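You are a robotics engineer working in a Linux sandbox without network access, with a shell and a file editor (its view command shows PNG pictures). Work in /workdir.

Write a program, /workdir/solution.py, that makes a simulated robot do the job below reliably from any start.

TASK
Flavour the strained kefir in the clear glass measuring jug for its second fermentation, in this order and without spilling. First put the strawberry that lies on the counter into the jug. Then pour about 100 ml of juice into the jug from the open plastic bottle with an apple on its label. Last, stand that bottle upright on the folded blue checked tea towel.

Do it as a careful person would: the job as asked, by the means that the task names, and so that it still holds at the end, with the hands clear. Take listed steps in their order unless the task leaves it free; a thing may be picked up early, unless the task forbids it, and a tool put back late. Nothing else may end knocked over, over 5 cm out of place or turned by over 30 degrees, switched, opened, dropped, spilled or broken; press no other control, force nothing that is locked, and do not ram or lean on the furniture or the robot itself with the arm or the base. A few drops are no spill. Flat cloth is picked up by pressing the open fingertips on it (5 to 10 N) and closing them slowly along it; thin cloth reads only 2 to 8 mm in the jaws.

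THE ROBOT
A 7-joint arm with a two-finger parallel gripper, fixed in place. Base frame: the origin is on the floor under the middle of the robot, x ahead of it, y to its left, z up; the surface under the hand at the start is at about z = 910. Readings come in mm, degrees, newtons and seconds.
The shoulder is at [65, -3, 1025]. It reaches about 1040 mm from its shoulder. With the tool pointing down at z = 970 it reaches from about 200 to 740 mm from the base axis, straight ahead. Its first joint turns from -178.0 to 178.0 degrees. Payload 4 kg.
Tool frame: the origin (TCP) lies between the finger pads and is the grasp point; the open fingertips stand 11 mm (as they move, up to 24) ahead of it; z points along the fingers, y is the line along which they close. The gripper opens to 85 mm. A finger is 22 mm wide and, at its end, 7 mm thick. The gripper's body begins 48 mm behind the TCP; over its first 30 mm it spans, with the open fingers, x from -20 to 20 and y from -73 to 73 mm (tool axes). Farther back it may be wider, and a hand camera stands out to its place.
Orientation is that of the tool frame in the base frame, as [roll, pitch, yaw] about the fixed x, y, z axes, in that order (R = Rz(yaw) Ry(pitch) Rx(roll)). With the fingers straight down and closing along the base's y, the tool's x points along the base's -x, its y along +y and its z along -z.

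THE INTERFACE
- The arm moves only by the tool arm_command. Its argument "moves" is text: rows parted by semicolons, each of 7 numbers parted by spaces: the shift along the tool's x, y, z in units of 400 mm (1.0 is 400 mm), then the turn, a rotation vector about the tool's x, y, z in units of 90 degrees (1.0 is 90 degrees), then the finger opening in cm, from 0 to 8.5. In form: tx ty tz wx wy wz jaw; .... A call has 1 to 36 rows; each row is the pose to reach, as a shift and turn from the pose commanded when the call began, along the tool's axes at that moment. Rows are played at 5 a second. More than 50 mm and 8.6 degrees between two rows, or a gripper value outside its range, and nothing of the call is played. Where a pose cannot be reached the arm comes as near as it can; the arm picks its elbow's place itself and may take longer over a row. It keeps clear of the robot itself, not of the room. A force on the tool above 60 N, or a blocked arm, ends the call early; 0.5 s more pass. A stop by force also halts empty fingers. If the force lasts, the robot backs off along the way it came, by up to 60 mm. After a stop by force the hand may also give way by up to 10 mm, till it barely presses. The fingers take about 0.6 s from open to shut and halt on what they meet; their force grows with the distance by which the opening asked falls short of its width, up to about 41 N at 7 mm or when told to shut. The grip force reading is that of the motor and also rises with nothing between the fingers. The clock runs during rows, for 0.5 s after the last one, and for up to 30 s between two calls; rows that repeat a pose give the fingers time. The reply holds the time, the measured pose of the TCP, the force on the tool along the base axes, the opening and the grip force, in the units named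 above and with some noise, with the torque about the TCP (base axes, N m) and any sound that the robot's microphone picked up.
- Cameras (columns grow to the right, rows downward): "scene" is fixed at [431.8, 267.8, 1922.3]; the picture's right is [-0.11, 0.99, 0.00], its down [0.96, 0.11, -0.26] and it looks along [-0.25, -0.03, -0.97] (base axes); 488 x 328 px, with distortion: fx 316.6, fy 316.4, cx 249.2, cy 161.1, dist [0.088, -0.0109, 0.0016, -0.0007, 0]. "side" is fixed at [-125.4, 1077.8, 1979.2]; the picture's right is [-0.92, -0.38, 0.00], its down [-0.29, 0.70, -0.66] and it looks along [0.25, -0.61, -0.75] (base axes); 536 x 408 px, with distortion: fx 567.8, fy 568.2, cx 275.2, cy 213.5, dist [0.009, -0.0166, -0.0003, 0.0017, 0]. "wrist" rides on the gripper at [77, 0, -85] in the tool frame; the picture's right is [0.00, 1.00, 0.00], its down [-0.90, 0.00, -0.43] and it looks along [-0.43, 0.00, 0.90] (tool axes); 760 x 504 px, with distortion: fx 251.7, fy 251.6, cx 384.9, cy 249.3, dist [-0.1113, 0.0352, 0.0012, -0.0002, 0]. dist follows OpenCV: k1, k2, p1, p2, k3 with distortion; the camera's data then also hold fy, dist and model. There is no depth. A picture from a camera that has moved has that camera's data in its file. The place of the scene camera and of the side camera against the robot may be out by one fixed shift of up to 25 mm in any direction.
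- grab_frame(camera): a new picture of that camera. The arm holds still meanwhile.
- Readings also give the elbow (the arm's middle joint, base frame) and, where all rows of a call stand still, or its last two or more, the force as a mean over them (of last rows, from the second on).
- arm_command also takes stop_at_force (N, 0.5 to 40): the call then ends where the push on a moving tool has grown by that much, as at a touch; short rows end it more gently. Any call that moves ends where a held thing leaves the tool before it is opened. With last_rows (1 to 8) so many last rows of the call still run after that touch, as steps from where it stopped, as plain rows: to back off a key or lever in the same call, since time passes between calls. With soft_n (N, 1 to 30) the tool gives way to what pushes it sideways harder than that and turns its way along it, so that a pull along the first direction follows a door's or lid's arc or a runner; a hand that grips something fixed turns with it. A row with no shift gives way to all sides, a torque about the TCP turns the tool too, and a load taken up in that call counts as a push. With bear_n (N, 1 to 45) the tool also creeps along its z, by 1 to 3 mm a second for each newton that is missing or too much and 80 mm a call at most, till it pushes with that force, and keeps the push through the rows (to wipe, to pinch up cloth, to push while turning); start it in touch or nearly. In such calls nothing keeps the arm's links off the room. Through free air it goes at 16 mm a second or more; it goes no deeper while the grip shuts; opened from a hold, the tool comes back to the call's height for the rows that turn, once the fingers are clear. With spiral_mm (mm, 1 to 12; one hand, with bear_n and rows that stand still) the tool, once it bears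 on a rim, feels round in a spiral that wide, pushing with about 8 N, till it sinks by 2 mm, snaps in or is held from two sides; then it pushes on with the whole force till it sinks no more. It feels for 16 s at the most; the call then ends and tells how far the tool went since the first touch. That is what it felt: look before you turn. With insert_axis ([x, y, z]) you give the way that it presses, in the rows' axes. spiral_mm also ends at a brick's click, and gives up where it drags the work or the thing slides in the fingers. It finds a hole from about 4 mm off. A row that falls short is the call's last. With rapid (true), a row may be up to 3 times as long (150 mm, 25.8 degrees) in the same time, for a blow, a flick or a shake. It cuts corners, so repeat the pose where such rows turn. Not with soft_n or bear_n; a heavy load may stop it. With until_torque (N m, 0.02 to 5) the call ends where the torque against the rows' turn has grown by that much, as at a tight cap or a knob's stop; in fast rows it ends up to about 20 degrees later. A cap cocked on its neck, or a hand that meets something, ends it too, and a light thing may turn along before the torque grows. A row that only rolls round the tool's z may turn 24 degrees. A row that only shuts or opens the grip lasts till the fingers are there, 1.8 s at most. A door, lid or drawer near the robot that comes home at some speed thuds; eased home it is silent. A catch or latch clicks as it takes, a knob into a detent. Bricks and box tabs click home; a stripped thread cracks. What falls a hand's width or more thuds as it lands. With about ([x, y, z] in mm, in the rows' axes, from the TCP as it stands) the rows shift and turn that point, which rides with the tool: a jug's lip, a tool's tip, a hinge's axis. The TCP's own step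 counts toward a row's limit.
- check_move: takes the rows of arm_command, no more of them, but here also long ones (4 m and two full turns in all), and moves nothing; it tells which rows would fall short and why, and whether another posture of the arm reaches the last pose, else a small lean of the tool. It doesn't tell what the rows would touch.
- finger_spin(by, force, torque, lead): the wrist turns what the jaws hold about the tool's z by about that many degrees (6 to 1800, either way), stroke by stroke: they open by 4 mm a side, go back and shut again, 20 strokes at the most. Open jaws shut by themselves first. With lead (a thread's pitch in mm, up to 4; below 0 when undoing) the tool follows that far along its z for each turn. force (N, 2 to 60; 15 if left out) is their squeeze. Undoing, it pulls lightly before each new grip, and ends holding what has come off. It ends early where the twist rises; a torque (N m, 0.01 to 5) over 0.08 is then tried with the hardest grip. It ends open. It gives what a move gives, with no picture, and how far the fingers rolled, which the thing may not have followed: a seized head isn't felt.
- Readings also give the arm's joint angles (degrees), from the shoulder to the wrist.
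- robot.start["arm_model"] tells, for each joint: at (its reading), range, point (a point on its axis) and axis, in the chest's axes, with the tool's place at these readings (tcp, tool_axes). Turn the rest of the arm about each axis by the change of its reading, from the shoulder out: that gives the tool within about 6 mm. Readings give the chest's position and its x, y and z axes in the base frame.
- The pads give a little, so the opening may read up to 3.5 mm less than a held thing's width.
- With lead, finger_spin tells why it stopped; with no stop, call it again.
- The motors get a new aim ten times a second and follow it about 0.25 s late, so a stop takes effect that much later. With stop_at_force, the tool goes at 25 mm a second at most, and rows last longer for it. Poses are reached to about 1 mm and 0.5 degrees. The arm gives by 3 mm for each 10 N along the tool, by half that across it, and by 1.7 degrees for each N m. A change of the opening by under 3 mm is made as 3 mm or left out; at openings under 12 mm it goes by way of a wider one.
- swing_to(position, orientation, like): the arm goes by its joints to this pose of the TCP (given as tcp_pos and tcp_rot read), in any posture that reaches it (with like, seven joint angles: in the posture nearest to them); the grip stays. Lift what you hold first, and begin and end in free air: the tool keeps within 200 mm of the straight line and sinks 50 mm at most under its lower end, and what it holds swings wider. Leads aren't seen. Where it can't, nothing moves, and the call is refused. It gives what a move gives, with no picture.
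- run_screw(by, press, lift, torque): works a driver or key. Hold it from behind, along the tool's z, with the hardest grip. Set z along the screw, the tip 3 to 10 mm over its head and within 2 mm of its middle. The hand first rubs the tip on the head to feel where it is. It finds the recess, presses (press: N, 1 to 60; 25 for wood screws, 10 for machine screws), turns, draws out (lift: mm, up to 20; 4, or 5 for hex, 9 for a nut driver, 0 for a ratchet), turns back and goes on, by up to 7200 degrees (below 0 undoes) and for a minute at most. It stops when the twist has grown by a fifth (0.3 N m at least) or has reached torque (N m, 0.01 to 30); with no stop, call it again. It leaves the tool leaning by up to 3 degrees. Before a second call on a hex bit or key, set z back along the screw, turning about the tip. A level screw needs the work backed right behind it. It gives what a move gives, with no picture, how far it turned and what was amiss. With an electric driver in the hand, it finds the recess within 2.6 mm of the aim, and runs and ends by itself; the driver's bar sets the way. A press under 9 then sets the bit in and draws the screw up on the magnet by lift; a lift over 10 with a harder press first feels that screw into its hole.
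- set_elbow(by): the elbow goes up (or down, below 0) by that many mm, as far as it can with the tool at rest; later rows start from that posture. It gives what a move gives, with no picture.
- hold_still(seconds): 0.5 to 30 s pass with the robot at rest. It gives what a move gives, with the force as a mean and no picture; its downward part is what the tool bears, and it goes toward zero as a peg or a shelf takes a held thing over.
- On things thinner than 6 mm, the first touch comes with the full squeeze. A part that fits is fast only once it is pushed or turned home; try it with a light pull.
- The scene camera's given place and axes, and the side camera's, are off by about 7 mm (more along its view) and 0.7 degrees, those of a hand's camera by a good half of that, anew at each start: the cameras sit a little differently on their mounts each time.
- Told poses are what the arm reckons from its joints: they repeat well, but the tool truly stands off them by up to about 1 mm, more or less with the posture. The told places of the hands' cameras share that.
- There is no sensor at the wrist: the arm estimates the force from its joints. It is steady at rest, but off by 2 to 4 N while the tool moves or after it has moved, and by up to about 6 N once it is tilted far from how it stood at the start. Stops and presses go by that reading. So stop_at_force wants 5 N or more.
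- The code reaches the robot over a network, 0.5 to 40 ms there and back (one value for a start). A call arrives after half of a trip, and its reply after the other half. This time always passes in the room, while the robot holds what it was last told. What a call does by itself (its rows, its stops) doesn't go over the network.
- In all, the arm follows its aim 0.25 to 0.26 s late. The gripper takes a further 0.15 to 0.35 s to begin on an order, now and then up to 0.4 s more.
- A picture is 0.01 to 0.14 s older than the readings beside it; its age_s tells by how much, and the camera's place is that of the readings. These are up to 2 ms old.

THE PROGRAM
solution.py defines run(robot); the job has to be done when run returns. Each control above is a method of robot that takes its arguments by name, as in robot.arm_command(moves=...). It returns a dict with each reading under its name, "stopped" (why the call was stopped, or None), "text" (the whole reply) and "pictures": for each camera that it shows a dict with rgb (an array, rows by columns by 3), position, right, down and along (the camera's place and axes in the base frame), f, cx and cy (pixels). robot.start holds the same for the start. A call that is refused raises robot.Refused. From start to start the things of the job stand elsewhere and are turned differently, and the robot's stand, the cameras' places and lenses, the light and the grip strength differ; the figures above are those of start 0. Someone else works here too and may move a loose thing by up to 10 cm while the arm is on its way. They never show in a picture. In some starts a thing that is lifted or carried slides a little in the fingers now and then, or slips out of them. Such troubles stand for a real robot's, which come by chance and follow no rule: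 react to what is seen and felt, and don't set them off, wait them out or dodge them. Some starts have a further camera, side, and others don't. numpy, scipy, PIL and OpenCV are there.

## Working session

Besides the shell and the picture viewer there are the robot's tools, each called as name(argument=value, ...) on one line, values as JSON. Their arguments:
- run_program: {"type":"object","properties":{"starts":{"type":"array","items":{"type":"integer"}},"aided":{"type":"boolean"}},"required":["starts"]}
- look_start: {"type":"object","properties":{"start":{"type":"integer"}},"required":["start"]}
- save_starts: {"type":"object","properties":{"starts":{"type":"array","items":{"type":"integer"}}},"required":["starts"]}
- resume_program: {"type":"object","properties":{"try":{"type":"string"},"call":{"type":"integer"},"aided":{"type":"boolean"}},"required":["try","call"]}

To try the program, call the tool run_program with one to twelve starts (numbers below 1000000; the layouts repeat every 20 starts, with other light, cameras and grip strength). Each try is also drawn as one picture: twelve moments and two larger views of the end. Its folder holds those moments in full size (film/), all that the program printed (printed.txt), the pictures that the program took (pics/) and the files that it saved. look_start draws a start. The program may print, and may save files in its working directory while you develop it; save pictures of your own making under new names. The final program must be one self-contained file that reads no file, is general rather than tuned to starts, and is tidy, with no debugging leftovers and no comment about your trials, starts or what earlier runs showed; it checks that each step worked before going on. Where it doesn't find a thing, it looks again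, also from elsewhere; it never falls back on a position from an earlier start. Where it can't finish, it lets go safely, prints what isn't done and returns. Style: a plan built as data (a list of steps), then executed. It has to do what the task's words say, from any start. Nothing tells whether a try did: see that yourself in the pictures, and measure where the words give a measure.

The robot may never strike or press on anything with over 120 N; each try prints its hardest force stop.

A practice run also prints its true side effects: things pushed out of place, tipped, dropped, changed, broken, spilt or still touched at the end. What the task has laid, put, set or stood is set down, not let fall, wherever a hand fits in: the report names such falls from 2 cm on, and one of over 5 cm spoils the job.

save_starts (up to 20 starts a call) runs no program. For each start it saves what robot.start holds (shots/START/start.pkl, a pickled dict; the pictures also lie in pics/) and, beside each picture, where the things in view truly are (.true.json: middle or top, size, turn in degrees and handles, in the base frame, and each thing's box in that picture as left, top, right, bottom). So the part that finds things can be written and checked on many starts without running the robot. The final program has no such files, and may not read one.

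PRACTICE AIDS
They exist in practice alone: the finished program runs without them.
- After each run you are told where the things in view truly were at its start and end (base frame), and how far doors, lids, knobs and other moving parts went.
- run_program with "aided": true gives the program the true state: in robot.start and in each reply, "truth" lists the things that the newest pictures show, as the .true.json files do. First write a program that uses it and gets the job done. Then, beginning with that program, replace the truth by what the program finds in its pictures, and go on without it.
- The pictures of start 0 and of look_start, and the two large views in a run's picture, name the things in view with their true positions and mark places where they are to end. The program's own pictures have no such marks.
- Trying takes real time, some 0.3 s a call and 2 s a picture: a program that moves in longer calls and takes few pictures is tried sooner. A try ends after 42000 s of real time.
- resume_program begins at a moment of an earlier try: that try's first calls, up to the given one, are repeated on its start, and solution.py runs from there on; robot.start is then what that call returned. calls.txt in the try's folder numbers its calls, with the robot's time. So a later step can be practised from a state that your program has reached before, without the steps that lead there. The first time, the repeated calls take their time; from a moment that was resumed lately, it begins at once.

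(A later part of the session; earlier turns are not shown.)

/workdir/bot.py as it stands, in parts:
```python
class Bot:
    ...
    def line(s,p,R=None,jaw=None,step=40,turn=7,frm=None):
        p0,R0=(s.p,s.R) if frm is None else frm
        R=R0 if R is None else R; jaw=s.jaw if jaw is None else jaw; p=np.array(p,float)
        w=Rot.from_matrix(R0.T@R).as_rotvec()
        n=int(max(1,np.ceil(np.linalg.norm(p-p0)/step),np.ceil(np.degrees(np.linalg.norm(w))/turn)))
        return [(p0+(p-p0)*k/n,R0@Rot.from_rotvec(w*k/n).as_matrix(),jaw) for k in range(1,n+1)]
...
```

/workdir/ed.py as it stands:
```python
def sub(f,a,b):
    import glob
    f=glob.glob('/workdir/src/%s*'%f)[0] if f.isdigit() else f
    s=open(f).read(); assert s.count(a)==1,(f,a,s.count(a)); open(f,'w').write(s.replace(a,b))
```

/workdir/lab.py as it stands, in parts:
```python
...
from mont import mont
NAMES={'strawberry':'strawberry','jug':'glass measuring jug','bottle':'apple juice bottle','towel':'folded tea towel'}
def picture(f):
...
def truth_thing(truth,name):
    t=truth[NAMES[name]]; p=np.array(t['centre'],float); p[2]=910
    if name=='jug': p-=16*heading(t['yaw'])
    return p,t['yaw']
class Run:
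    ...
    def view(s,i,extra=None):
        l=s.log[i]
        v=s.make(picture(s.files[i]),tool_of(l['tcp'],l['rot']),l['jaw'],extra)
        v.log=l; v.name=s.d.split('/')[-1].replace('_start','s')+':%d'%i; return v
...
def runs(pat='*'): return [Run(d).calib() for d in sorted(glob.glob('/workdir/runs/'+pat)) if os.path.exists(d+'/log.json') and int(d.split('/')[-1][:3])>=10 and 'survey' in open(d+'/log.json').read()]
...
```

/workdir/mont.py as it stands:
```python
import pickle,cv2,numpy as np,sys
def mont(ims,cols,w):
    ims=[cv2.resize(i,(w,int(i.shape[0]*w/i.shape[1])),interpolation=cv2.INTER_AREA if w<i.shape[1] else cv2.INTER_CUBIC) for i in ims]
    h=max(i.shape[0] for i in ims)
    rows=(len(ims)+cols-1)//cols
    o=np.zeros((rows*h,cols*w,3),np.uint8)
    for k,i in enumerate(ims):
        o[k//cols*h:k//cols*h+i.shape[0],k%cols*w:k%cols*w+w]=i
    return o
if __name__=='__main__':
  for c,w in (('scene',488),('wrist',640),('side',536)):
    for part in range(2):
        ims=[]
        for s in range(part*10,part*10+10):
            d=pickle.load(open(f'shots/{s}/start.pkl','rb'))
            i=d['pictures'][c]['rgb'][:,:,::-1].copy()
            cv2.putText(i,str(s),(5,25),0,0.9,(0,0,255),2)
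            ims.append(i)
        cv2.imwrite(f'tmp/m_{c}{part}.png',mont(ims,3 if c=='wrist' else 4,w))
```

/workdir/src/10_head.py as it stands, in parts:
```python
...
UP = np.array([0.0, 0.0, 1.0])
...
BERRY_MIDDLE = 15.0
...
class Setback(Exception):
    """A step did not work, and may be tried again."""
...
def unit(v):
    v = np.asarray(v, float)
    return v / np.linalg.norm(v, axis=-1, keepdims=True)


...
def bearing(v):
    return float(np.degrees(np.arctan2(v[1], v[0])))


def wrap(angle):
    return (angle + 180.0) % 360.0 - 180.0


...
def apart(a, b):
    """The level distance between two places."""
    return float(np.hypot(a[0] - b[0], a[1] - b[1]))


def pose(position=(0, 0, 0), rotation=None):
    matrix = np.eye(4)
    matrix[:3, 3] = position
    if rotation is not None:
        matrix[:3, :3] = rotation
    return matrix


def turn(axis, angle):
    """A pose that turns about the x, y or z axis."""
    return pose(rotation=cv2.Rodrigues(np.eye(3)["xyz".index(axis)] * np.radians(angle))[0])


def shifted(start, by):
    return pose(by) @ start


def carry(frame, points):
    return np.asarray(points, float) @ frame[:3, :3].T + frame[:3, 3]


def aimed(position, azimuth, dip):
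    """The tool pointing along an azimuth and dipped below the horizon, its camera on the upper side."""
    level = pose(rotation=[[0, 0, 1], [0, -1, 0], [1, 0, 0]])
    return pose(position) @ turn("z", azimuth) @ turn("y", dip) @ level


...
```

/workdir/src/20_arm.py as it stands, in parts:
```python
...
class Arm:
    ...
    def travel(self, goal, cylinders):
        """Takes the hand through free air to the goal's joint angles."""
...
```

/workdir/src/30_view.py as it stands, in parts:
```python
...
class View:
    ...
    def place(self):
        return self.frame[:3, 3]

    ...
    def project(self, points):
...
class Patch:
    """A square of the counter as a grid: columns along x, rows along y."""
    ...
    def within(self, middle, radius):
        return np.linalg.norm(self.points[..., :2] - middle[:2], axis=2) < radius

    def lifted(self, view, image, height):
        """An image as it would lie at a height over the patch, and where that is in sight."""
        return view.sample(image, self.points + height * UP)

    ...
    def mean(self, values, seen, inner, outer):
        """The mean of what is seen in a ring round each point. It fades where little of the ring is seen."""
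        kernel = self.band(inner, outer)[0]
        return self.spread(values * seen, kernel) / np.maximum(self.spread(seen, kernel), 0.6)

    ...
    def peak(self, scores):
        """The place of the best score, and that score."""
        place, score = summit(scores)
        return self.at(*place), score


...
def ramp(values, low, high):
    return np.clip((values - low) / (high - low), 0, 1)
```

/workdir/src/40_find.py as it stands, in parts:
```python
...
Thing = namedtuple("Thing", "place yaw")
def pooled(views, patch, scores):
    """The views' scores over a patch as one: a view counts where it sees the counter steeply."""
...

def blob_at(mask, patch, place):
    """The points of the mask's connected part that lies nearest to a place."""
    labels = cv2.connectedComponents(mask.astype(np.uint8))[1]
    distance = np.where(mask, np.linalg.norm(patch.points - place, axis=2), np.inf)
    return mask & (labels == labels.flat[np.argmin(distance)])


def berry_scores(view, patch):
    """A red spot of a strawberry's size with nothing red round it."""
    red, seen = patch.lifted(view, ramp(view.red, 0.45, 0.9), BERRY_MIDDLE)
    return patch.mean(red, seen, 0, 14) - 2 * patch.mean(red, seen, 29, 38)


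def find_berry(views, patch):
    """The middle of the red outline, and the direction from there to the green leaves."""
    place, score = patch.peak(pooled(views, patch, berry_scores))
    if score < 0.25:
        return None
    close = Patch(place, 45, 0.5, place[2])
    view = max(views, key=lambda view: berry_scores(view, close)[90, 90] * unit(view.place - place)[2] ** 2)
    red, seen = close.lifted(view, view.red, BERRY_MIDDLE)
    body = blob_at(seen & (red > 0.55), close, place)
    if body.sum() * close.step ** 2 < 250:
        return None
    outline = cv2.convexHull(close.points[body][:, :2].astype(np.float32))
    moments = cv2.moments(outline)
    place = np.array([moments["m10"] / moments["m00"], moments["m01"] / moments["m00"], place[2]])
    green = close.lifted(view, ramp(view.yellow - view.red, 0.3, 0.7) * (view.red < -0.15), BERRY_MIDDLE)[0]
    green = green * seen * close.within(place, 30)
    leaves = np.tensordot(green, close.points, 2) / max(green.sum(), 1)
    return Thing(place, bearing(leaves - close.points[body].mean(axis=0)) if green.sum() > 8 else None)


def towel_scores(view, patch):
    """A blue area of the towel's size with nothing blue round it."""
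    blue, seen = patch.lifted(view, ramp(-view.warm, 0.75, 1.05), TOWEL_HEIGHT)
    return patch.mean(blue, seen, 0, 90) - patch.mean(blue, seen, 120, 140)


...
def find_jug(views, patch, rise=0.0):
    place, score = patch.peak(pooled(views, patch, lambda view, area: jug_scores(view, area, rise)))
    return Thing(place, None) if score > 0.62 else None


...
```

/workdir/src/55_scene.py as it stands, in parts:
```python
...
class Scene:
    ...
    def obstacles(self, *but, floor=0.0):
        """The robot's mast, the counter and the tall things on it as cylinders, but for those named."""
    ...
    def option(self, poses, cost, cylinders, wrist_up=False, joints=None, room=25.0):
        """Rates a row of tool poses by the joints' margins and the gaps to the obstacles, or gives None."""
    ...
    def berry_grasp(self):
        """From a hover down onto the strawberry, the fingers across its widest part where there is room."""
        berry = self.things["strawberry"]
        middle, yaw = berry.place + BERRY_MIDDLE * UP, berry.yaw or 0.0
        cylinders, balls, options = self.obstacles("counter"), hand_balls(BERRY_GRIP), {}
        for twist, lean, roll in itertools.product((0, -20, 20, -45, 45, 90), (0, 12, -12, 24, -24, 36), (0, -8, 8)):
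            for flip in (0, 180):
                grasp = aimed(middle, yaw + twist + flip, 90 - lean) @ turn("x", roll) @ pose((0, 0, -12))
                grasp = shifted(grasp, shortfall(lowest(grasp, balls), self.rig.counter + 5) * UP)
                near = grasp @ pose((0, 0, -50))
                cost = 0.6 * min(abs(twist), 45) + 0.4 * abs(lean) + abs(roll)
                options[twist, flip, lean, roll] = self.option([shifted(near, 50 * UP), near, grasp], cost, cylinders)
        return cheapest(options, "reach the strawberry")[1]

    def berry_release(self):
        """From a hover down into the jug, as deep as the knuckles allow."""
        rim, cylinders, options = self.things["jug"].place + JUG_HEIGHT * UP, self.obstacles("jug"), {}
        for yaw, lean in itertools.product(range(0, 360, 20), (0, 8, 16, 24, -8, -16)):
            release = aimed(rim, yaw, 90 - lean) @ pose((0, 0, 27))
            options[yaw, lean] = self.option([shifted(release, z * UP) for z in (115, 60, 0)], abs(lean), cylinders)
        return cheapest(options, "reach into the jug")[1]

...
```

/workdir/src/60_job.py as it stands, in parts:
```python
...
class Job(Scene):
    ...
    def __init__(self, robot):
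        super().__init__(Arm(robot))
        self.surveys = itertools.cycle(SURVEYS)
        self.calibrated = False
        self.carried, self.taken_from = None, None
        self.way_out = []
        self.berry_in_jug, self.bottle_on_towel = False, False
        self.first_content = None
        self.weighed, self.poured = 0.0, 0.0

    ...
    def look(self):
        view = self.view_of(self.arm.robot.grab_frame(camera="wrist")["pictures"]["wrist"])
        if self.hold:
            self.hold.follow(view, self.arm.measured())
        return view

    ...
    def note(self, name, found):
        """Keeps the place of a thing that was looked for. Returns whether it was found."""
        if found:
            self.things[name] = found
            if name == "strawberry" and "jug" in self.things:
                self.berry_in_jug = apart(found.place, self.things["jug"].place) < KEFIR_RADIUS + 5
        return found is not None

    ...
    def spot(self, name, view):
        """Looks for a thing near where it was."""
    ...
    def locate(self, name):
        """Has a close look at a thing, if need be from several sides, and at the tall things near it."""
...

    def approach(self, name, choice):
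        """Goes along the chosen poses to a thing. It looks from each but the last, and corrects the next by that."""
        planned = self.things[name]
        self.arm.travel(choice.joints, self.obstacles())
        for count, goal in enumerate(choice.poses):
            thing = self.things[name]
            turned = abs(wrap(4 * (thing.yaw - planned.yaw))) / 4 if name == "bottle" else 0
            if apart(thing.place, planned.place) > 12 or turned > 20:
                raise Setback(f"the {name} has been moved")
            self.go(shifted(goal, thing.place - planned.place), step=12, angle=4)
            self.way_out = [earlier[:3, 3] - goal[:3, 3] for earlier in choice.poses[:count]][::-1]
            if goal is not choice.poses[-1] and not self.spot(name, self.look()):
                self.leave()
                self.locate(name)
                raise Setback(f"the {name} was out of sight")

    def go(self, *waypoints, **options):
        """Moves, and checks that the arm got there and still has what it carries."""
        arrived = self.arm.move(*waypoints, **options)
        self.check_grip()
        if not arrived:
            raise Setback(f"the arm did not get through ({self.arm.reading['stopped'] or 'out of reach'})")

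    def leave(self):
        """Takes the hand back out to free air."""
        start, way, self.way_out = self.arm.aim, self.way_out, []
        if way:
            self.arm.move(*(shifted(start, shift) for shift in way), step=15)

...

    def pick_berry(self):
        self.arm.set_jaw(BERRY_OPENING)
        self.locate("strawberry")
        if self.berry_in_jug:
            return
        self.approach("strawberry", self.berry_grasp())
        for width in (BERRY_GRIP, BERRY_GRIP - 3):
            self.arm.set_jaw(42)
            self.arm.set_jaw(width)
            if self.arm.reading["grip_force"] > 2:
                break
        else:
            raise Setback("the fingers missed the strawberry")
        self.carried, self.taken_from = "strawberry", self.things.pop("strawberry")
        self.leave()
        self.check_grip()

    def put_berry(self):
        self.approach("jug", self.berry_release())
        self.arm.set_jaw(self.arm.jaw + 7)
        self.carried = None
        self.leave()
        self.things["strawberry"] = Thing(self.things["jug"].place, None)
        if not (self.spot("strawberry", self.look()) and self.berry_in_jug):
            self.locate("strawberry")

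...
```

View /workdir/tmp/a.png

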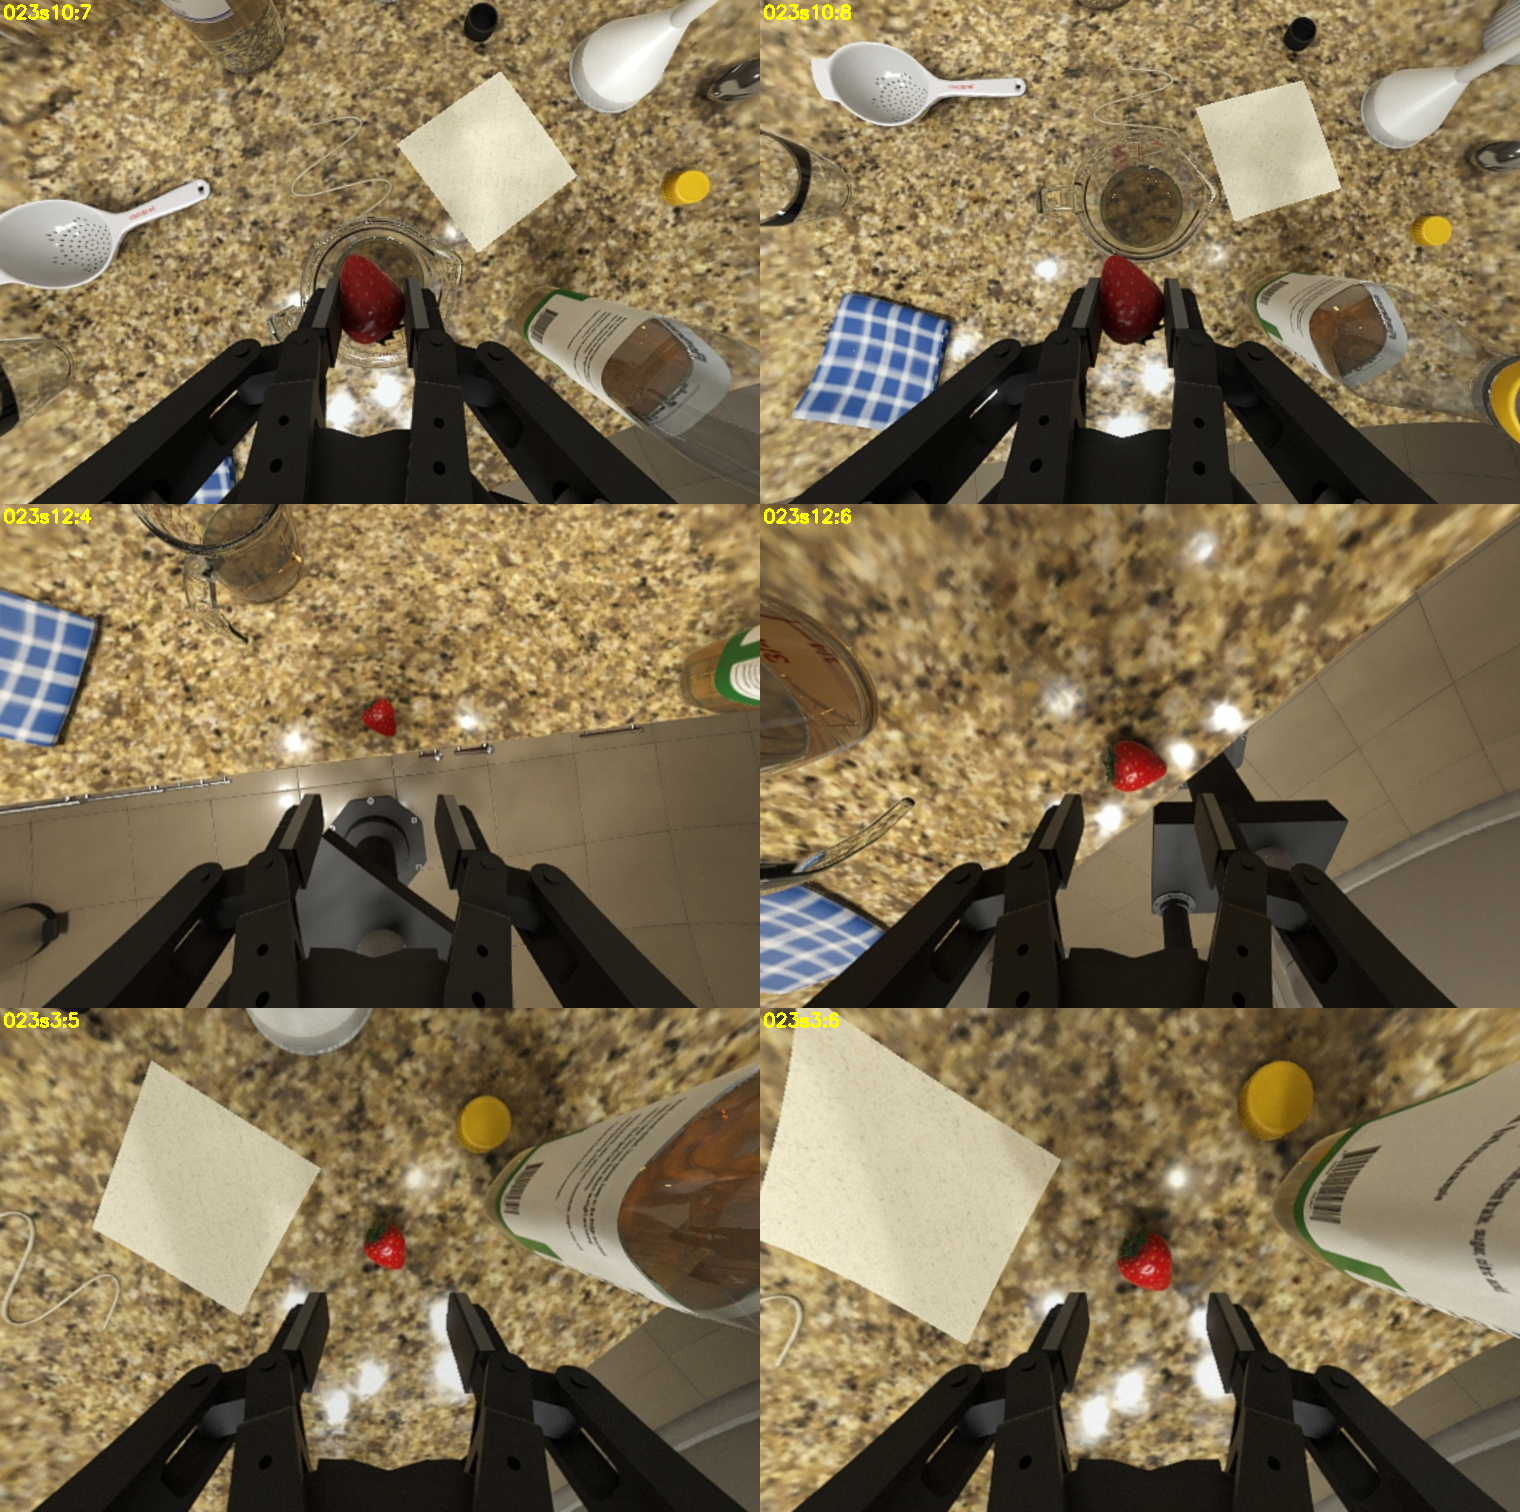

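```bash
cd /workdir && sed -E 's/ q \[[^]]*\]//' runs/023_start3/printed.txt | cut -c1-150 | sed -n '12,50p'; cat > tmp/b1.py <<'E'
import sys; sys.path.insert(0,'/workdir')
from lab import *
ims=[]
for r in runs('0[12]*'):
    for i,l in enumerate(r.log):
        if 'pick_berry' in l['who'] and l['who'][0] in('locate','approach') and 'strawberry' in l['truth'] and l['truth']['strawberry']['tilt']<20:
            v=r.view(i); p,yaw=truth_thing(l['truth'],'strawberry')
            if r.d.endswith('start9') and i>9: continue
            patch=Patch(p,60,1.5,910); f=find_berry([v],patch)
            close=Patch(p,32,.4,910); P=carry(pose(p)@turn('z',yaw)@pose(-p),close.points+15*UP)
            im=cv2.remap(v.rgb[:,:,::-1].copy(),v.project(P).astype(np.float32),None,cv2.INTER_CUBIC)
            red=cv2.remap(v.red,v.project(P).astype(np.float32),None,cv2.INTER_LINEAR)
            cs=cv2.findContours((red>.55).astype(np.uint8),cv2.RETR_EXTERNAL,cv2.CHAIN_APPROX_NONE)[0]; cv2.drawContours(im,cs,-1,(0,255,0),1)
            c=carry(np.linalg.inv(pose(p)@turn('z',yaw)),v.place); u=unit(c)[:2]; cv2.line(im,(80,80),tuple((80+u*110).astype(int)),(255,255,0),1)
            cv2.putText(im,v.name+' %s'%(f and f.yaw and round(wrap(f.yaw-yaw))),(2,12),0,.42,(255,255,255),1); ims.append(im)
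print(len(ims)); cv2.imwrite('tmp/a.png',mont(ims,10,161))
E
python3 tmp/b1.py
```

```text
12 PIC 3 survey _run_code _run_module_as_main
   RIG [0.5, 1.6, 10.1] [0.0, -0.4, -0.1] 910.1 [0.14291745 0.36599186]
   SEE bottle [754.4, -10.3, 910.1] -37 err [-0.6, 0.7] -89
   SEE jug [385.1, 255.3, 910.1] None err [-3.7, -0.7] None
   SEE towel [132.9, 452.9, 910.1] 33 err [0.9, -0.1] -3
   SEE strawberry [713.8, 110.8, 910.1] None err [0.8, 1.8] None
13 arm_c set_jaw/pick_berry/_run_code t 25.0 [239.9, 338.4, 1291.8] F [-1.8, 0.21, 0.12] w 56.1 0.1
14 swing travel/locate/pick_berry t 27.2 [464.2, 299.7, 1193.2] F [-2.0, -1.1, -0.3] w 56.1 0.0
15 swing travel/locate/pick_berry t 29.4 [639.3, 97.9, 1070.1] F [-1.7, -2.3, 1.2] w 56.1 0.0
16 PIC 4 locate pick_berry _run_code
   SEE bottle [754.6, -11.1, 910.1] -38 err [-0.4, -0.1] -90
   SEE strawberry [713.8, 110.9, 910.1] None err [0.8, 1.9] None
17 swing travel/approach/pick_berry t 32.5 [701.4, 111.1, 1035.5] F [-2.1, -1.1, 0.1] w 56.1 0.1
18 arm_c approach/pick_berry/_run_code t 33.2 [701.1, 111.2, 1035.4] F [-1.98, -1.35, 0.76] w 56.1 0.0
19 PIC 5 approach pick_berry _run_code
   SEE strawberry [714.4, 110.9, 910.1] 34 err [1.4, 1.9] 1
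20 arm_c approach/pick_berry/_run_code t 34.8 [701.4, 111.2, 985.3] F [-2.5, -1.1, 1.0] w 56.1 0.0
21 PIC 6 approach pick_berry _run_code
   SEE strawberry NONE
22 arm_c leave/approach/pick_berry t 36.2 [701.6, 111.3, 1036.2] F [-1.1, -2.1, 0.2] w 56.4 0.0
23 swing travel/locate/approach t 38.5 [640.4, 98.3, 1070.5] F [-2.0, -2.0, 0.8] w 56.1 0.0
24 PIC 7 locate approach pick_berry
   SEE bottle [754.5, -11.1, 910.1] -38 err [-0.5, -0.1] -90
   SEE strawberry [713.9, 110.7, 910.1] None err [0.9, 1.7] None
Trying to pick up the strawberry: the strawberry was out of sight.
25 arm_c set_jaw/pick_berry/_run_code t 39.4 [640.4, 98.3, 1070.3] F [-1.96, -1.97, 0.74] w 56.1 0.1
26 swing travel/locate/pick_berry t 40.2 [639.5, 98.3, 1070.2] F [-1.7, -1.5, 0.4] w 56.1 0.1
27 PIC 8 locate pick_berry _run_code
   SEE bottle [754.3, -10.9, 910.1] -38 err [-0.7, 0.1] -90
   SEE strawberry [713.6, 110.8, 910.1] None err [0.6, 1.8] None
28 swing travel/approach/pick_berry t 42.4 [688.8, 111.2, 1032.2] F [-2.5, -2.0, 0.0] w 56.4 0.0
29 arm_c approach/pick_berry/_run_code t 43.1 [688.6, 111.2, 1032.6] F [-2.65, -1.96, 0.19] w 56.1 0.1
30 PIC 9 approach pick_berry _run_code
   SEE strawberry [713.9, 110.6, 910.1] 35 err [0.9, 1.6] 2
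31 arm_c approach/pick_berry/_run_code t 44.7 [688.3, 110.4, 982.2] F [-1.4, -2.4, 0.7] w 56.1 0.1
32 PIC 10 approach pick_berry _run_code
   SEE strawberry [713.9, 110.9, 910.1] 40 err [0.9, 1.9] 7
33 arm_c approach/pick_berry/_run_code t 46.3 [709.1, 110.1, 936.4] F [-2.3, -1.4, 1.6] w 56.1 0.0
34 arm_c set_jaw/pick_berry/_run_code t 47.4 [709.1, 111.3, 936.4] F [-1.5, -2.01, 1.93] w 41.9 0.0
58
```

View /workdir/tmp/a.png

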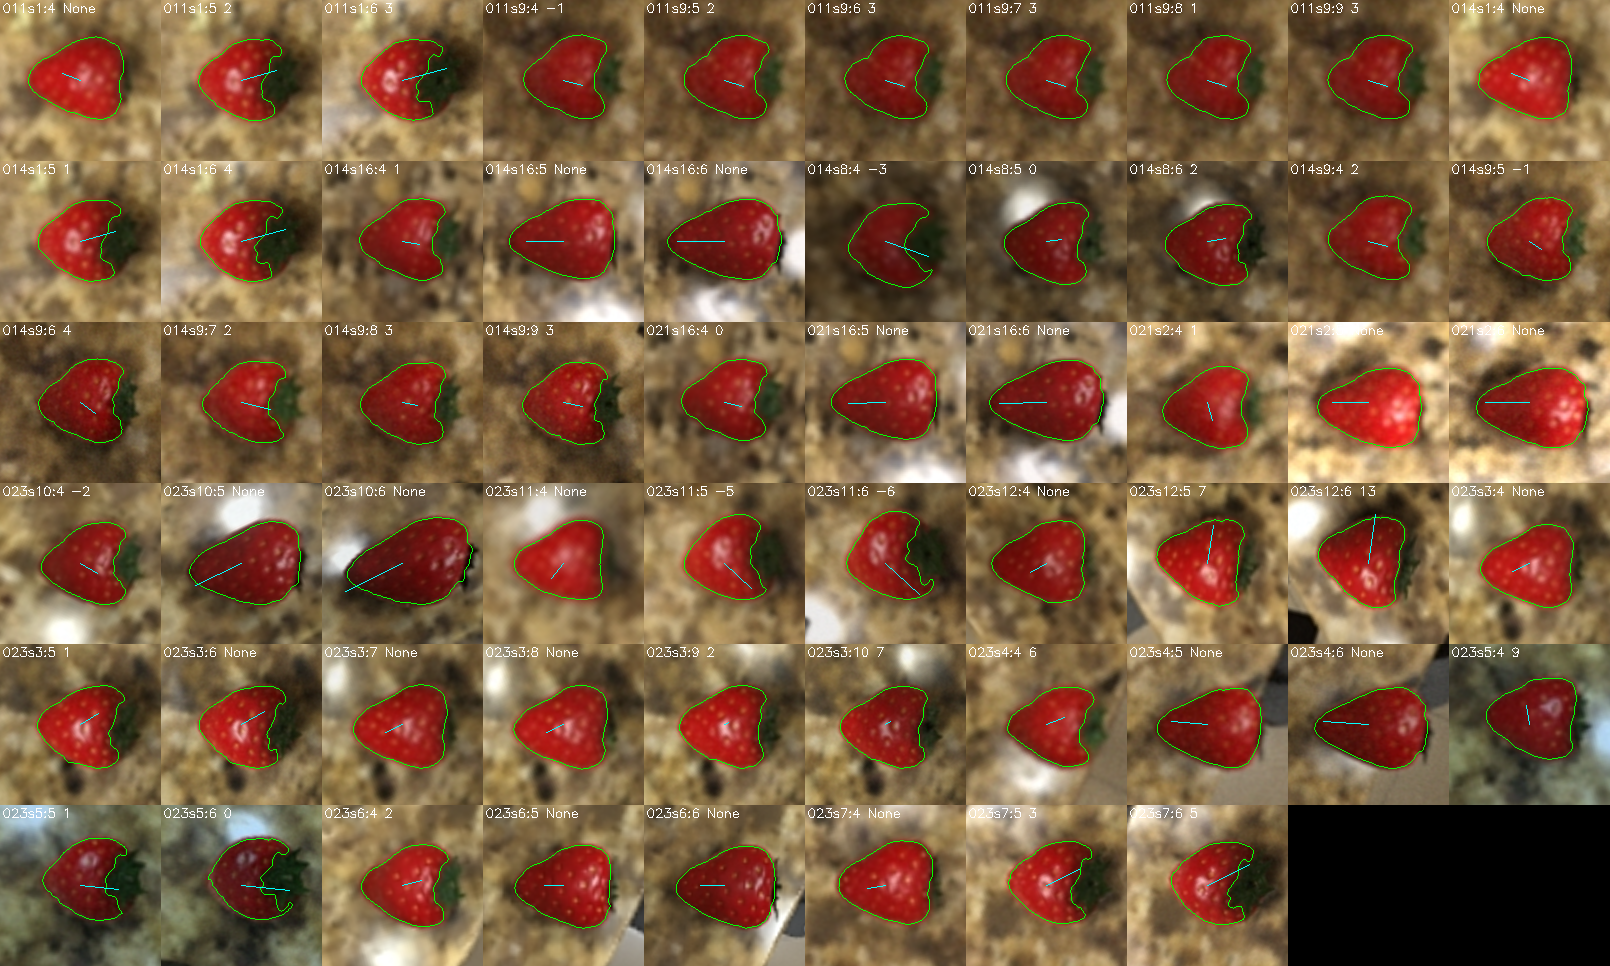

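```bash
cd /workdir && python3 - <<'E'
from ed import sub
sub('40','''    """The middle of the red outline, and the direction from there to the green leaves."""''','''    """The middle of the red outline, and the direction to the green leaves or, if they are hidden, from the tip."""''')
sub('40','''    leaves = np.tensordot(green, close.points, 2) / max(green.sum(), 1)
    return Thing(place, bearing(leaves - close.points[body].mean(axis=0)) if green.sum() > 8 else None)
''','''    if green.sum() > 20:
        return Thing(place, bearing(np.tensordot(green, close.points, 2) / green.sum() - close.points[body].mean(axis=0)))
    return Thing(place, bearing(place[:2] - max(outline[:, 0], key=lambda corner: apart(corner, place))))
''')
E
cat > tmp/b2.py <<'E'
import sys; sys.path.insert(0,'/workdir')
from lab import *
for r in runs('0[12]*'):
    o=[]
    for i,l in enumerate(r.log):
        if 'pick_berry' in l['who'] and l['who'][0] in('locate','approach') and 'strawberry' in l['truth'] and l['truth']['strawberry']['tilt']<20:
            v=r.view(i); p,yaw=truth_thing(l['truth'],'strawberry')
            if r.d.endswith('start9') and i>9: continue
            patch=Patch(p,60,1.5,910); f=find_berry([v],patch)
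            o.append('%d: %.2f/%.2f %s'%(i,pooled([v],patch,berry_scores).max(),berry_scores(v,patch).max(),f and round(wrap(f.yaw-yaw))))
    print(r.d[-11:],' | '.join(o))
E
python3 tmp/b2.py
```

```text
/010_start0 
010_start16 
/010_start8 
/011_start1 4: 0.94/0.94 -1 | 5: 0.80/0.80 2 | 6: 0.73/0.73 3
/011_start9 4: 0.89/0.89 -1 | 5: 0.89/0.89 2 | 6: 0.89/0.89 3 | 7: 0.89/0.89 3 | 8: 0.89/0.89 1 | 9: 0.89/0.89 3
/014_start1 4: 0.94/0.94 -4 | 5: 0.79/0.79 1 | 6: 0.73/0.73 4
014_start16 4: 0.88/0.88 1 | 5: 0.95/0.95 -4 | 6: 0.96/0.96 -2
/014_start8 4: 0.81/0.81 -3 | 5: 0.91/0.91 0 | 6: 0.91/0.91 2
/014_start9 4: 0.89/0.89 2 | 5: 0.93/0.93 -1 | 6: 0.91/0.91 4 | 7: 0.86/0.86 2 | 8: 0.93/0.93 3 | 9: 0.90/0.90 3
021_start16 4: 0.87/0.87 0 | 5: 0.94/0.94 -2 | 6: 0.95/0.95 -1
/021_start2 4: 0.91/0.91 1 | 5: 0.91/0.91 -1 | 6: 0.93/0.93 1
/022_start2 
023_start10 4: 0.85/0.85 -2 | 5: 0.94/0.94 -6 | 6: 0.98/0.98 -8
023_start11 4: 0.91/0.91 -5 | 5: 0.82/0.82 -5 | 6: 0.79/0.79 -6
023_start12 4: 0.92/0.92 0 | 5: 0.91/0.91 7 | 6: 0.91/0.91 130
/023_start3 4: 0.92/0.92 -1 | 5: 0.87/0.87 1 | 6: 0.86/0.86 None | 7: 0.92/0.92 -3 | 8: 0.92/0.92 -3 | 9: 0.90/0.90 2 | 10: 0.91/0.91 7
/023_start4 4: 0.89/0.89 6 | 5: 0.94/0.94 1 | 6: 0.94/0.94 0
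/023_start5 4: 0.93/0.93 0 | 5: 0.83/0.83 1 | 6: 0.75/0.75 0
/023_start6 4: 0.88/0.88 2 | 5: 0.95/0.95 -5 | 6: 0.95/0.95 -2
/023_start7 4: 0.94/0.94 -6 | 5: 0.82/0.82 3 | 6: 0.78/0.78 5
```

```bash
cd /workdir && python3 - <<'E'
from ed import sub
s=open('src/40_find.py').read()
a=s.index('def blob_at'); b=s.index('def berry_scores')
s=s[:a]+s[b:]
a=s.index('def find_berry'); b=s.index('def towel_scores')
new='''def find_berry(views, patch):
    """The middle of the red outline, and the direction to the green leaves or, if they are hidden, from the tip."""
    place, score = patch.peak(pooled(views, patch, berry_scores))
    close = Patch(place, 45, 0.5, place[2])
    view = max(views, key=lambda view: berry_scores(view, close)[90, 90] * unit(view.place - place)[2] ** 2)
    red, seen = close.lifted(view, view.red, BERRY_MIDDLE)
    seen &= close.within(place, 34)
    parts = cv2.connectedComponents((seen & (red > 0.55)).astype(np.uint8))[1]
    sizes = np.bincount(parts[parts > 0], minlength=1)
    if score < 0.25 or sizes.max() * close.step ** 2 < 250:
        return None
    body = close.points[parts == np.argmax(sizes)][:, :2]
    outline = cv2.convexHull(body.astype(np.float32))[:, 0]
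    moments = cv2.moments(outline)
    middle = np.array([moments["m10"], moments["m01"]]) / moments["m00"]
    green = close.lifted(view, ramp(view.yellow - view.red, 0.3, 0.7) * (view.red < -0.15), BERRY_MIDDLE)[0] * seen
    if green.sum() > 8:
        stalk = np.tensordot(green, close.points[..., :2], 2) / green.sum() - body.mean(axis=0)
    else:
        stalk = middle - max(outline, key=lambda corner: apart(corner, middle))
    return Thing(np.append(middle, place[2]), bearing(stalk))


'''
open('src/40_find.py','w').write(s[:a]+new+s[b:])
E
python3 tmp/b2.py | sed -E 's/: [0-9.]+\/[0-9.]+//g'
```

```text
/010_start0 
010_start16 
/010_start8 
/011_start1 4 -1 | 5 2 | 6 3
/011_start9 4 -1 | 5 2 | 6 3 | 7 3 | 8 1 | 9 3
/014_start1 4 -4 | 5 1 | 6 4
014_start16 4 1 | 5 -4 | 6 -2
/014_start8 4 -3 | 5 0 | 6 2
/014_start9 4 2 | 5 -1 | 6 4 | 7 2 | 8 3 | 9 3
021_start16 4 0 | 5 -2 | 6 -1
/021_start2 4 1 | 5 -1 | 6 1
/022_start2 
023_start10 4 -2 | 5 -6 | 6 -8
023_start11 4 -5 | 5 -5 | 6 -6
023_start12 4 0 | 5 7 | 6 13
/023_start3 4 -1 | 5 1 | 6 4 | 7 -3 | 8 -3 | 9 2 | 10 7
/023_start4 4 6 | 5 1 | 6 0
/023_start5 4 9 | 5 1 | 6 0
/023_start6 4 2 | 5 -5 | 6 -2
/023_start7 4 -6 | 5 3 | 6 5
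```

```bash
cd /workdir && python3 - <<'E'
from ed import sub
sub('40','return Thing(place, None) if score > 0.62','return Thing(place, 0.0) if score > 0.62')
sub('55','''        middle, yaw = berry.place + BERRY_MIDDLE * UP, berry.yaw or 0.0
''','''        middle, yaw = berry.place + BERRY_MIDDLE * UP, berry.yaw
''')
sub('55','(0, -20, 20, -45, 45, 90)','(0, -20, 20, -40, 40)')
sub('55','0.6 * min(abs(twist), 45)','0.6 * abs(twist)')
sub('55','''        """From a hover down into the jug, as deep as the knuckles allow."""''','''        """From a hover with the jug in sight down into it, as deep as the knuckles allow."""''')
sub('55','''            release = aimed(rim, yaw, 90 - lean) @ pose((0, 0, 27))
            options[yaw, lean] = self.option([shifted(release, z * UP) for z in (115, 60, 0)], abs(lean), cylinders)
''','''            poses = [aimed(rim, yaw, 90 - lean) @ pose((x, 0, z)) for x, z in ((-25, -100), (-15, -45), (0, 27))]
            options[yaw, lean] = self.option(poses, abs(lean), cylinders)
''')
s=open('src/60_job.py').read()
a=s.index('    def approach(self'); b=s.index('    def go(self')
new='''    def approach(self, name, choice):
        """Goes along the chosen poses to a thing. It looks from each but the last, and corrects the next by that.

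        Where the thing is out of sight, it looks from elsewhere; if it is still there, the next approach goes on.
        """
        planned, fold = self.things[name], 4 if name == "bottle" else 2
        self.arm.travel(choice.joints, self.obstacles())
        for count, goal in enumerate(choice.poses):
            thing = self.things[name]
            if apart(thing.place, planned.place) > 12 or abs(wrap(fold * (thing.yaw - planned.yaw))) > fold * 20:
                raise Setback(f"the {name} has been moved")
            self.go(shifted(goal, thing.place - planned.place), step=12, angle=4)
            self.way_out = [earlier[:3, 3] - goal[:3, 3] for earlier in choice.poses[:count]][::-1]
            if goal is not choice.poses[-1] and not self.spot(name, self.look()) and self.hidden != name:
                self.leave()
                self.locate(name)
                self.hidden = name if apart(self.things[name].place, planned.place) < 12 else None
                raise Setback(f"the {name} was out of sight")

'''
open('src/60_job.py','w').write(s[:a]+new+s[b:])
sub('60','''        self.way_out = []
        self.berry_in_jug''','''        self.way_out, self.hidden = [], None
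        self.berry_in_jug''')
sub('60','Thing(self.things["jug"].place, None)','self.things["jug"]')
E
python3 fake.py | cut -c1-100; grep -E "SEE jug" runs/023*/printed.txt | sed -E 's/.*023_start([0-9]+).*err (\[.*\]).*/\1\2/; s/.*023_start([0-9]+).*NONE/\1 NONE/' | tr '\n' ' '
```

```text
0 t=137 cpu=1.8 m=16 ml=107 straw 2(38) straw 9(78) jug 2(96) bottl 20(23) bottl 12(14) pour 6(7) do
1 t=134 cpu=2.0 m=16 ml=105 straw 10(36) straw 2(89) jug 1(99) bottl 11(28) bottl 22(14) pour 8(8) d
2 t=124 cpu=2.0 m=14 ml=109 straw 3(35) straw 2(174) jug 2(83) bottl 3(26) bottl 12(8) pour 6(18) do
3 t=125 cpu=1.9 m=14 ml=107 straw 2(29) straw 24(51) jug 1(99) bottl 3(27) bottl 4(18) pour 7(11) do
4 t=131 cpu=2.0 m=10 ml=105 straw 2(40) straw 1(124) jug 1(74) bottl 10(27) bottl 21(12) pour 6(17) 
5 t=127 cpu=1.8 m=13 ml=109 straw 1(41) straw 3(137) jug 1(93) bottl 6(27) bottl 13(12) pour 7(14) d
6 t=133 cpu=1.6 m=12 ml=108 straw 2(39) straw 20(54) jug 1(99) bottl 12(28) bottl 7(14) pour 6(7) do
7 t=135 cpu=2.0 m=17 ml=105 straw 2(41) straw 1(142) jug 1(83) bottl 11(29) bottl 10(18) pour 6(17) 
8 t=126 cpu=1.7 m=14 ml=111 straw 47(20) straw 68(5) jug 1(94) bottl 11(25) bottl 6(16) pour 6(11) d
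9 t=129 cpu=1.8 m=16 ml=106 straw 31(23) straw 75(5) jug 2(73) bottl 3(27) bottl 46(6) pour 6(18) do
10 t=128 cpu=2.0 m=17 ml=106 straw 2(36) straw 22(89) jug 17(23) bottl 5(27) bottl 4(17) pour 5(18) 
11 t=126 cpu=1.9 m=15 ml=109 straw 31(25) straw 54(4) jug 1(88) bottl 11(25) bottl 21(12) pour 7(15)
12 t=133 cpu=2.0 m=10 ml=107 straw 3(41) straw 1(144) jug 6(70) bottl 5(27) bottl 5(18) pour 5(16) d
13 t=131 cpu=2.0 m=17 ml=105 straw 1(34) straw 2(146) jug 4(69) bottl 12(27) bottl 6(18) pour 5(14) 
14 t=118 cpu=1.8 m=17 ml=110 straw 2(40) straw 5(111) jug 1(81) bottl 3(27) bottl 6(9) pour 6(16) do
15 t=142 cpu=2.0 m=10 ml=107 straw 11(32) straw 3(100) jug 17(23) bottl 13(28) bottl 35(8) pour 11(1
16 t=130 cpu=1.7 m=4 ml=107 straw 3(33) straw 2(118) jug 1(85) bottl 12(28) bottl 82(2) pour 7(15) d
17 t=124 cpu=1.8 m=5 ml=109 straw 2(42) straw 2(157) jug 1(92) bottl 3(27) bottl 5(18) pour 6(11) do
18 t=125 cpu=2.1 m=9 ml=107 straw 2(30) straw 40(21) jug 14(28) bottl 3(27) bottl 6(18) pour 5(18) d
19 t=126 cpu=1.7 m=17 ml=108 straw 10(40) straw 34(34) jug 1(91) bottl 11(29) bottl 11(14) pour 6(10
10[-4.0, -2.0] 10 NONE 10[1.0, -0.2] 10 NONE 10[0.1, -1.6] 10 NONE 10[0.8, -0.8] 10 NONE 10[1.1, -0.3] 10 NONE 10[0.2, -1.6] 10 NONE 10[0.8, -0.6] 10 NONE 10[1.2, -0.4] 10 NONE 10[0.3, -1.8] 11[-2.8, -0.9] 11 NONE 11[-1.3, -1.0] 11[-1.0, -1.3] 11[-2.7, -2.9] 11[-0.5, -2.0] 12[-2.8, -6.0] 12[-2.9, -8.4] 12[0.4, -2.2] 12[0.6, -2.3] 12[-3.0, -0.3] 3[-3.7, -0.7] 3[-0.9, 1.0] 3[0.3, 0.6] 3[-0.4, -1.7] 4[-2.8, -5.5] 4[0.8, -1.1] 4[0.8, -1.2] 4[-0.6, -2.8] 4[-0.6, -1.2] 5[-2.0, -0.7] 5[-1.8, -6.3] 5[-1.3, -1.4] 5[-1.8, -0.7] 5[-2.3, -0.6] 6[0.0, -1.2] 6[-1.0, -4.8] 6[1.0, 0.6] 6[1.3, -0.1] 6 NONE 6[0.6, -1.8] 7[-2.1, -4.2] 7[1.1, -0.6] 7[0.9, -1.0] 7[0.3, -2.7] 
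```

```bash
cd /workdir && for d in runs/023*; do echo $d $(grep -E "HOLD" $d/printed.txt | sed -E 's/.*level ([0-9.None]+) ([0-9None]+) err (\[.*\]) tilt.*/\1 \3/' | sed -n '1,2p;4p;6,7p') $(grep GAUGE $d/printed.txt | cut -c1-30) $(grep "TRUTH straw" $d/printed.txt | sed -E 's/.*-> \[.*, (9[0-9]+)\.0\].*/\1/'); done; grep -E "g t|TRUTH straw" runs/023_start7/printed.txt
```

```text
runs/023_start10
runs/023_start11 144.0 [2.5, 0.8, -0.6] 144.0 [2.6, 0.6, -3.3] 128.2 [2.8, 0.4, -0.8] 128.2 [3.0, 1.3, -0.8] 128.2 [2.4, 1.0, -0.6] GAUGE 98.8 first 674 tilt 7 946 949
runs/023_start12 139.2 [1.9, -0.2, 0.4] 139.2 [1.6, -0.2, 0.7] 117.5 [0.6, 0.0, 0.2] 117.0 [0.4, 0.2, 0.5] 117.5 [0.0, 0.0, 0.9] GAUGE 99.5 first 638 tilt 7 949 951
runs/023_start3 126.8 [-0.0, -0.3, 1.2] 128.2 [-0.2, -0.0, -0.3] 107.5 [0.6, -0.2, 1.2] 105.2 [0.6, 0.5, -0.5] 106.5 [0.5, -0.6, 1.0] GAUGE 99.7 first 577 tilt 8 946 949 950
runs/023_start4 128.2 [1.7, 0.7, -2.4] 128.2 [2.0, 0.6, -2.1] 108.2 [2.4, -0.0, -1.8] 108.0 [1.7, 0.7, -0.3] 108.0 [2.0, -0.3, -1.0] GAUGE 101.3 first 580 tilt 948 950 956
runs/023_start5 136.8 [2.0, -0.2, 0.6] 136.8 [1.9, -0.7, 3.9] 120.5 [2.3, 0.2, 0.5] 120.2 [1.8, 0.2, -0.3] 120.5 [2.0, 0.2, 0.7] GAUGE 101.2 first 646 tilt 944 948
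runs/023_start6 116.2 [0.9, -0.3, 0.5] 115.8 [1.1, -0.1, -0.7] 95.5 [1.1, -0.8, -0.4] 95.2 [1.4, 0.0, -0.3] 95.5 [0.8, 0.5, 0.3] GAUGE 99.7 first 516 tilt 8 944 948
runs/023_start7 118.5 [0.1, 0.4, -0.2] 118.2 [-0.1, -0.1, -1.2] 97.5 [-0.4, 0.4, 0.1] 95.8 [-0.1, 0.9, -0.8] 97.2 [-0.3, 0.8, -0.6] GAUGE 100.6 first 537 tilt 925 941 941
1 swing travel/survey/_run_code t 2.8 [347.9, 177.3, 1230.8] F [-0.5, -1.6, 0.1] w 85.1 0.0 q [21, 0, -11, 72, 0, 100, 119]
2 swing travel/survey/_run_code t 5.4 [324.0, 236.1, 1247.6] F [-0.5, -3.1, -0.2] w 85.1 0.0 q [25, -2, -16, 72, 0, 96, 80]
3 swing travel/survey/_run_code t 8.1 [287.5, 291.6, 1268.2] F [0.0, -1.7, 0.3] w 85.1 0.0 q [46, -4, -5, 73, 0, 91, 40]
7 swing travel/survey/_run_code t 14.2 [398.5, 179.1, 1291.8] F [-1.6, 1.0, 0.5] w 85.1 0.1 q [30, -6, 2, 73, 0, 86, 0]
9 swing travel/survey/_run_code t 16.5 [441.0, -40.8, 1291.5] F [-1.8, -0.3, 1.1] w 85.1 0.1 q [-5, -6, 1, 73, 0, 86, 0]
11 swing travel/survey/_run_code t 18.7 [352.8, -246.5, 1291.7] F [-0.1, -0.2, 0.0] w 85.1 0.0 q [-38, -6, 2, 73, 0, 86, 1]
14 swing travel/locate/pick_berry t 27.3 [394.7, 68.8, 1070.0] F [-0.6, -2.4, 1.1] w 56.1 0.0 q [10, -14, -1, 120, 0, 47, 0]
16 swing travel/approach/pick_berry t 30.0 [468.5, 84.6, 1036.7] F [-1.2, -1.2, 0.2] w 56.1 0.0 q [11, 16, -1, 90, 0, 74, -12]
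   TRUTH strawberry [466.0, 84.0, 925.0] -> [466.0, 80.0, 925.0] 22.0 0
25 swing travel/approach/put_berry t 40.9 [419.6, 404.1, 1093.6] F [-0.8, -1.7, 0.0] w 31.4 7.5 q [48, 33, 0, 53, 0, 94, 12]
35 swing travel/locate/take_bottle t 52.7 [481.7, 171.2, 1115.5] F [-1.9, 0.8, -1.2] w 85.1 0.1 q [2, 14, 0, 86, -32, 78, 58]
36 swing travel/locate/take_bottle t 55.7 [461.1, -62.5, 1139.1] F [-2.0, 0.9, -0.3] w 85.1 0.1 q [-41, -6, 5, 122, -64, 61, 103]
38 swing travel/approach/take_bottle t 59.3 [586.1, -78.5, 1254.6] F [-2.8, -2.1, 0.4] w 85.1 0.1 q [-13, -8, 2, 115, -78, 12, 84]
39 swing travel/approach/take_bottle t 62.4 [568.8, -52.4, 1347.7] F [-0.7, -4.1, 1.1] w 85.1 0.0 q [15, -11, 0, 108, -96, -37, 69]
40 swing travel/approach/take_bottle t 65.6 [434.7, -23.0, 1334.8] F [-0.3, -3.1, 2.0] w 85.1 0.0 q [44, -13, -2, 101, -111, -86, 51]
41 swing travel/approach/take_bottle t 68.0 [532.7, 81.1, 1107.6] F [-1.2, -2.5, 3.1] w 85.1 0.1 q [46, 27, 0, 101, -111, -87, 50]
      g t 91.6 tilt 77.00 vol 0.3 first 531 flow 0.3
      g t 92.6 tilt 77.00 vol 0.0 first 528 flow 0.0
      g t 93.6 tilt 77.00 vol 0.1 first 528 flow 0.0
      g t 95.5 tilt 78.48 vol 0.5 first 528 flow 0.3
      g t 96.5 tilt 78.48 vol 0.2 first 523 flow 0.1
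      g t 97.5 tilt 78.48 vol 0.2 first 522 flow 0.0
      g t 99.2 tilt 79.90 vol 2.4 first 522 flow 1.7
      g t 100.2 tilt 79.90 vol 1.7 first 506 flow 0.7
      g t 101.3 tilt 79.90 vol 1.0 first 495 flow 0.3
   TRUTH strawberry [431.0, 403.0, 947.0] -> [447.0, 414.0, 941.0] 130.0 68
      g t 103.0 tilt 81.30 vol 6.0 first 495 flow 3.5
   TRUTH strawberry [447.0, 414.0, 941.0] -> [446.0, 418.0, 941.0] 130.0 82
      g t 104.0 tilt 81.30 vol 16.7 first 519 flow 4.4
      g t 105.0 tilt 81.30 vol 27.0 first 529 flow 4.2
      g t 106.0 tilt 81.30 vol 34.9 first 534 flow 3.7
      g t 107.0 tilt 81.30 vol 39.2 first 535 flow 3.1
      g t 108.0 tilt 81.30 vol 43.6 first 536 flow 2.7
      g t 109.7 tilt 82.70 vol 58.3 first 536 flow 8.6
      g t 110.8 tilt 82.70 vol 67.8 first 536 flow 6.5
      g t 111.8 tilt 82.70 vol 73.7 first 536 flow 5.2
      g t 112.8 tilt 82.70 vol 79.6 first 537 flow 4.2
      g t 113.8 tilt 82.70 vol 84.5 first 537 flow 3.5
      g t 114.8 tilt 82.70 vol 87.9 first 537 flow 3.0
      g t 116.5 tilt 83.33 vol 96.6 first 537 flow 4.9
```

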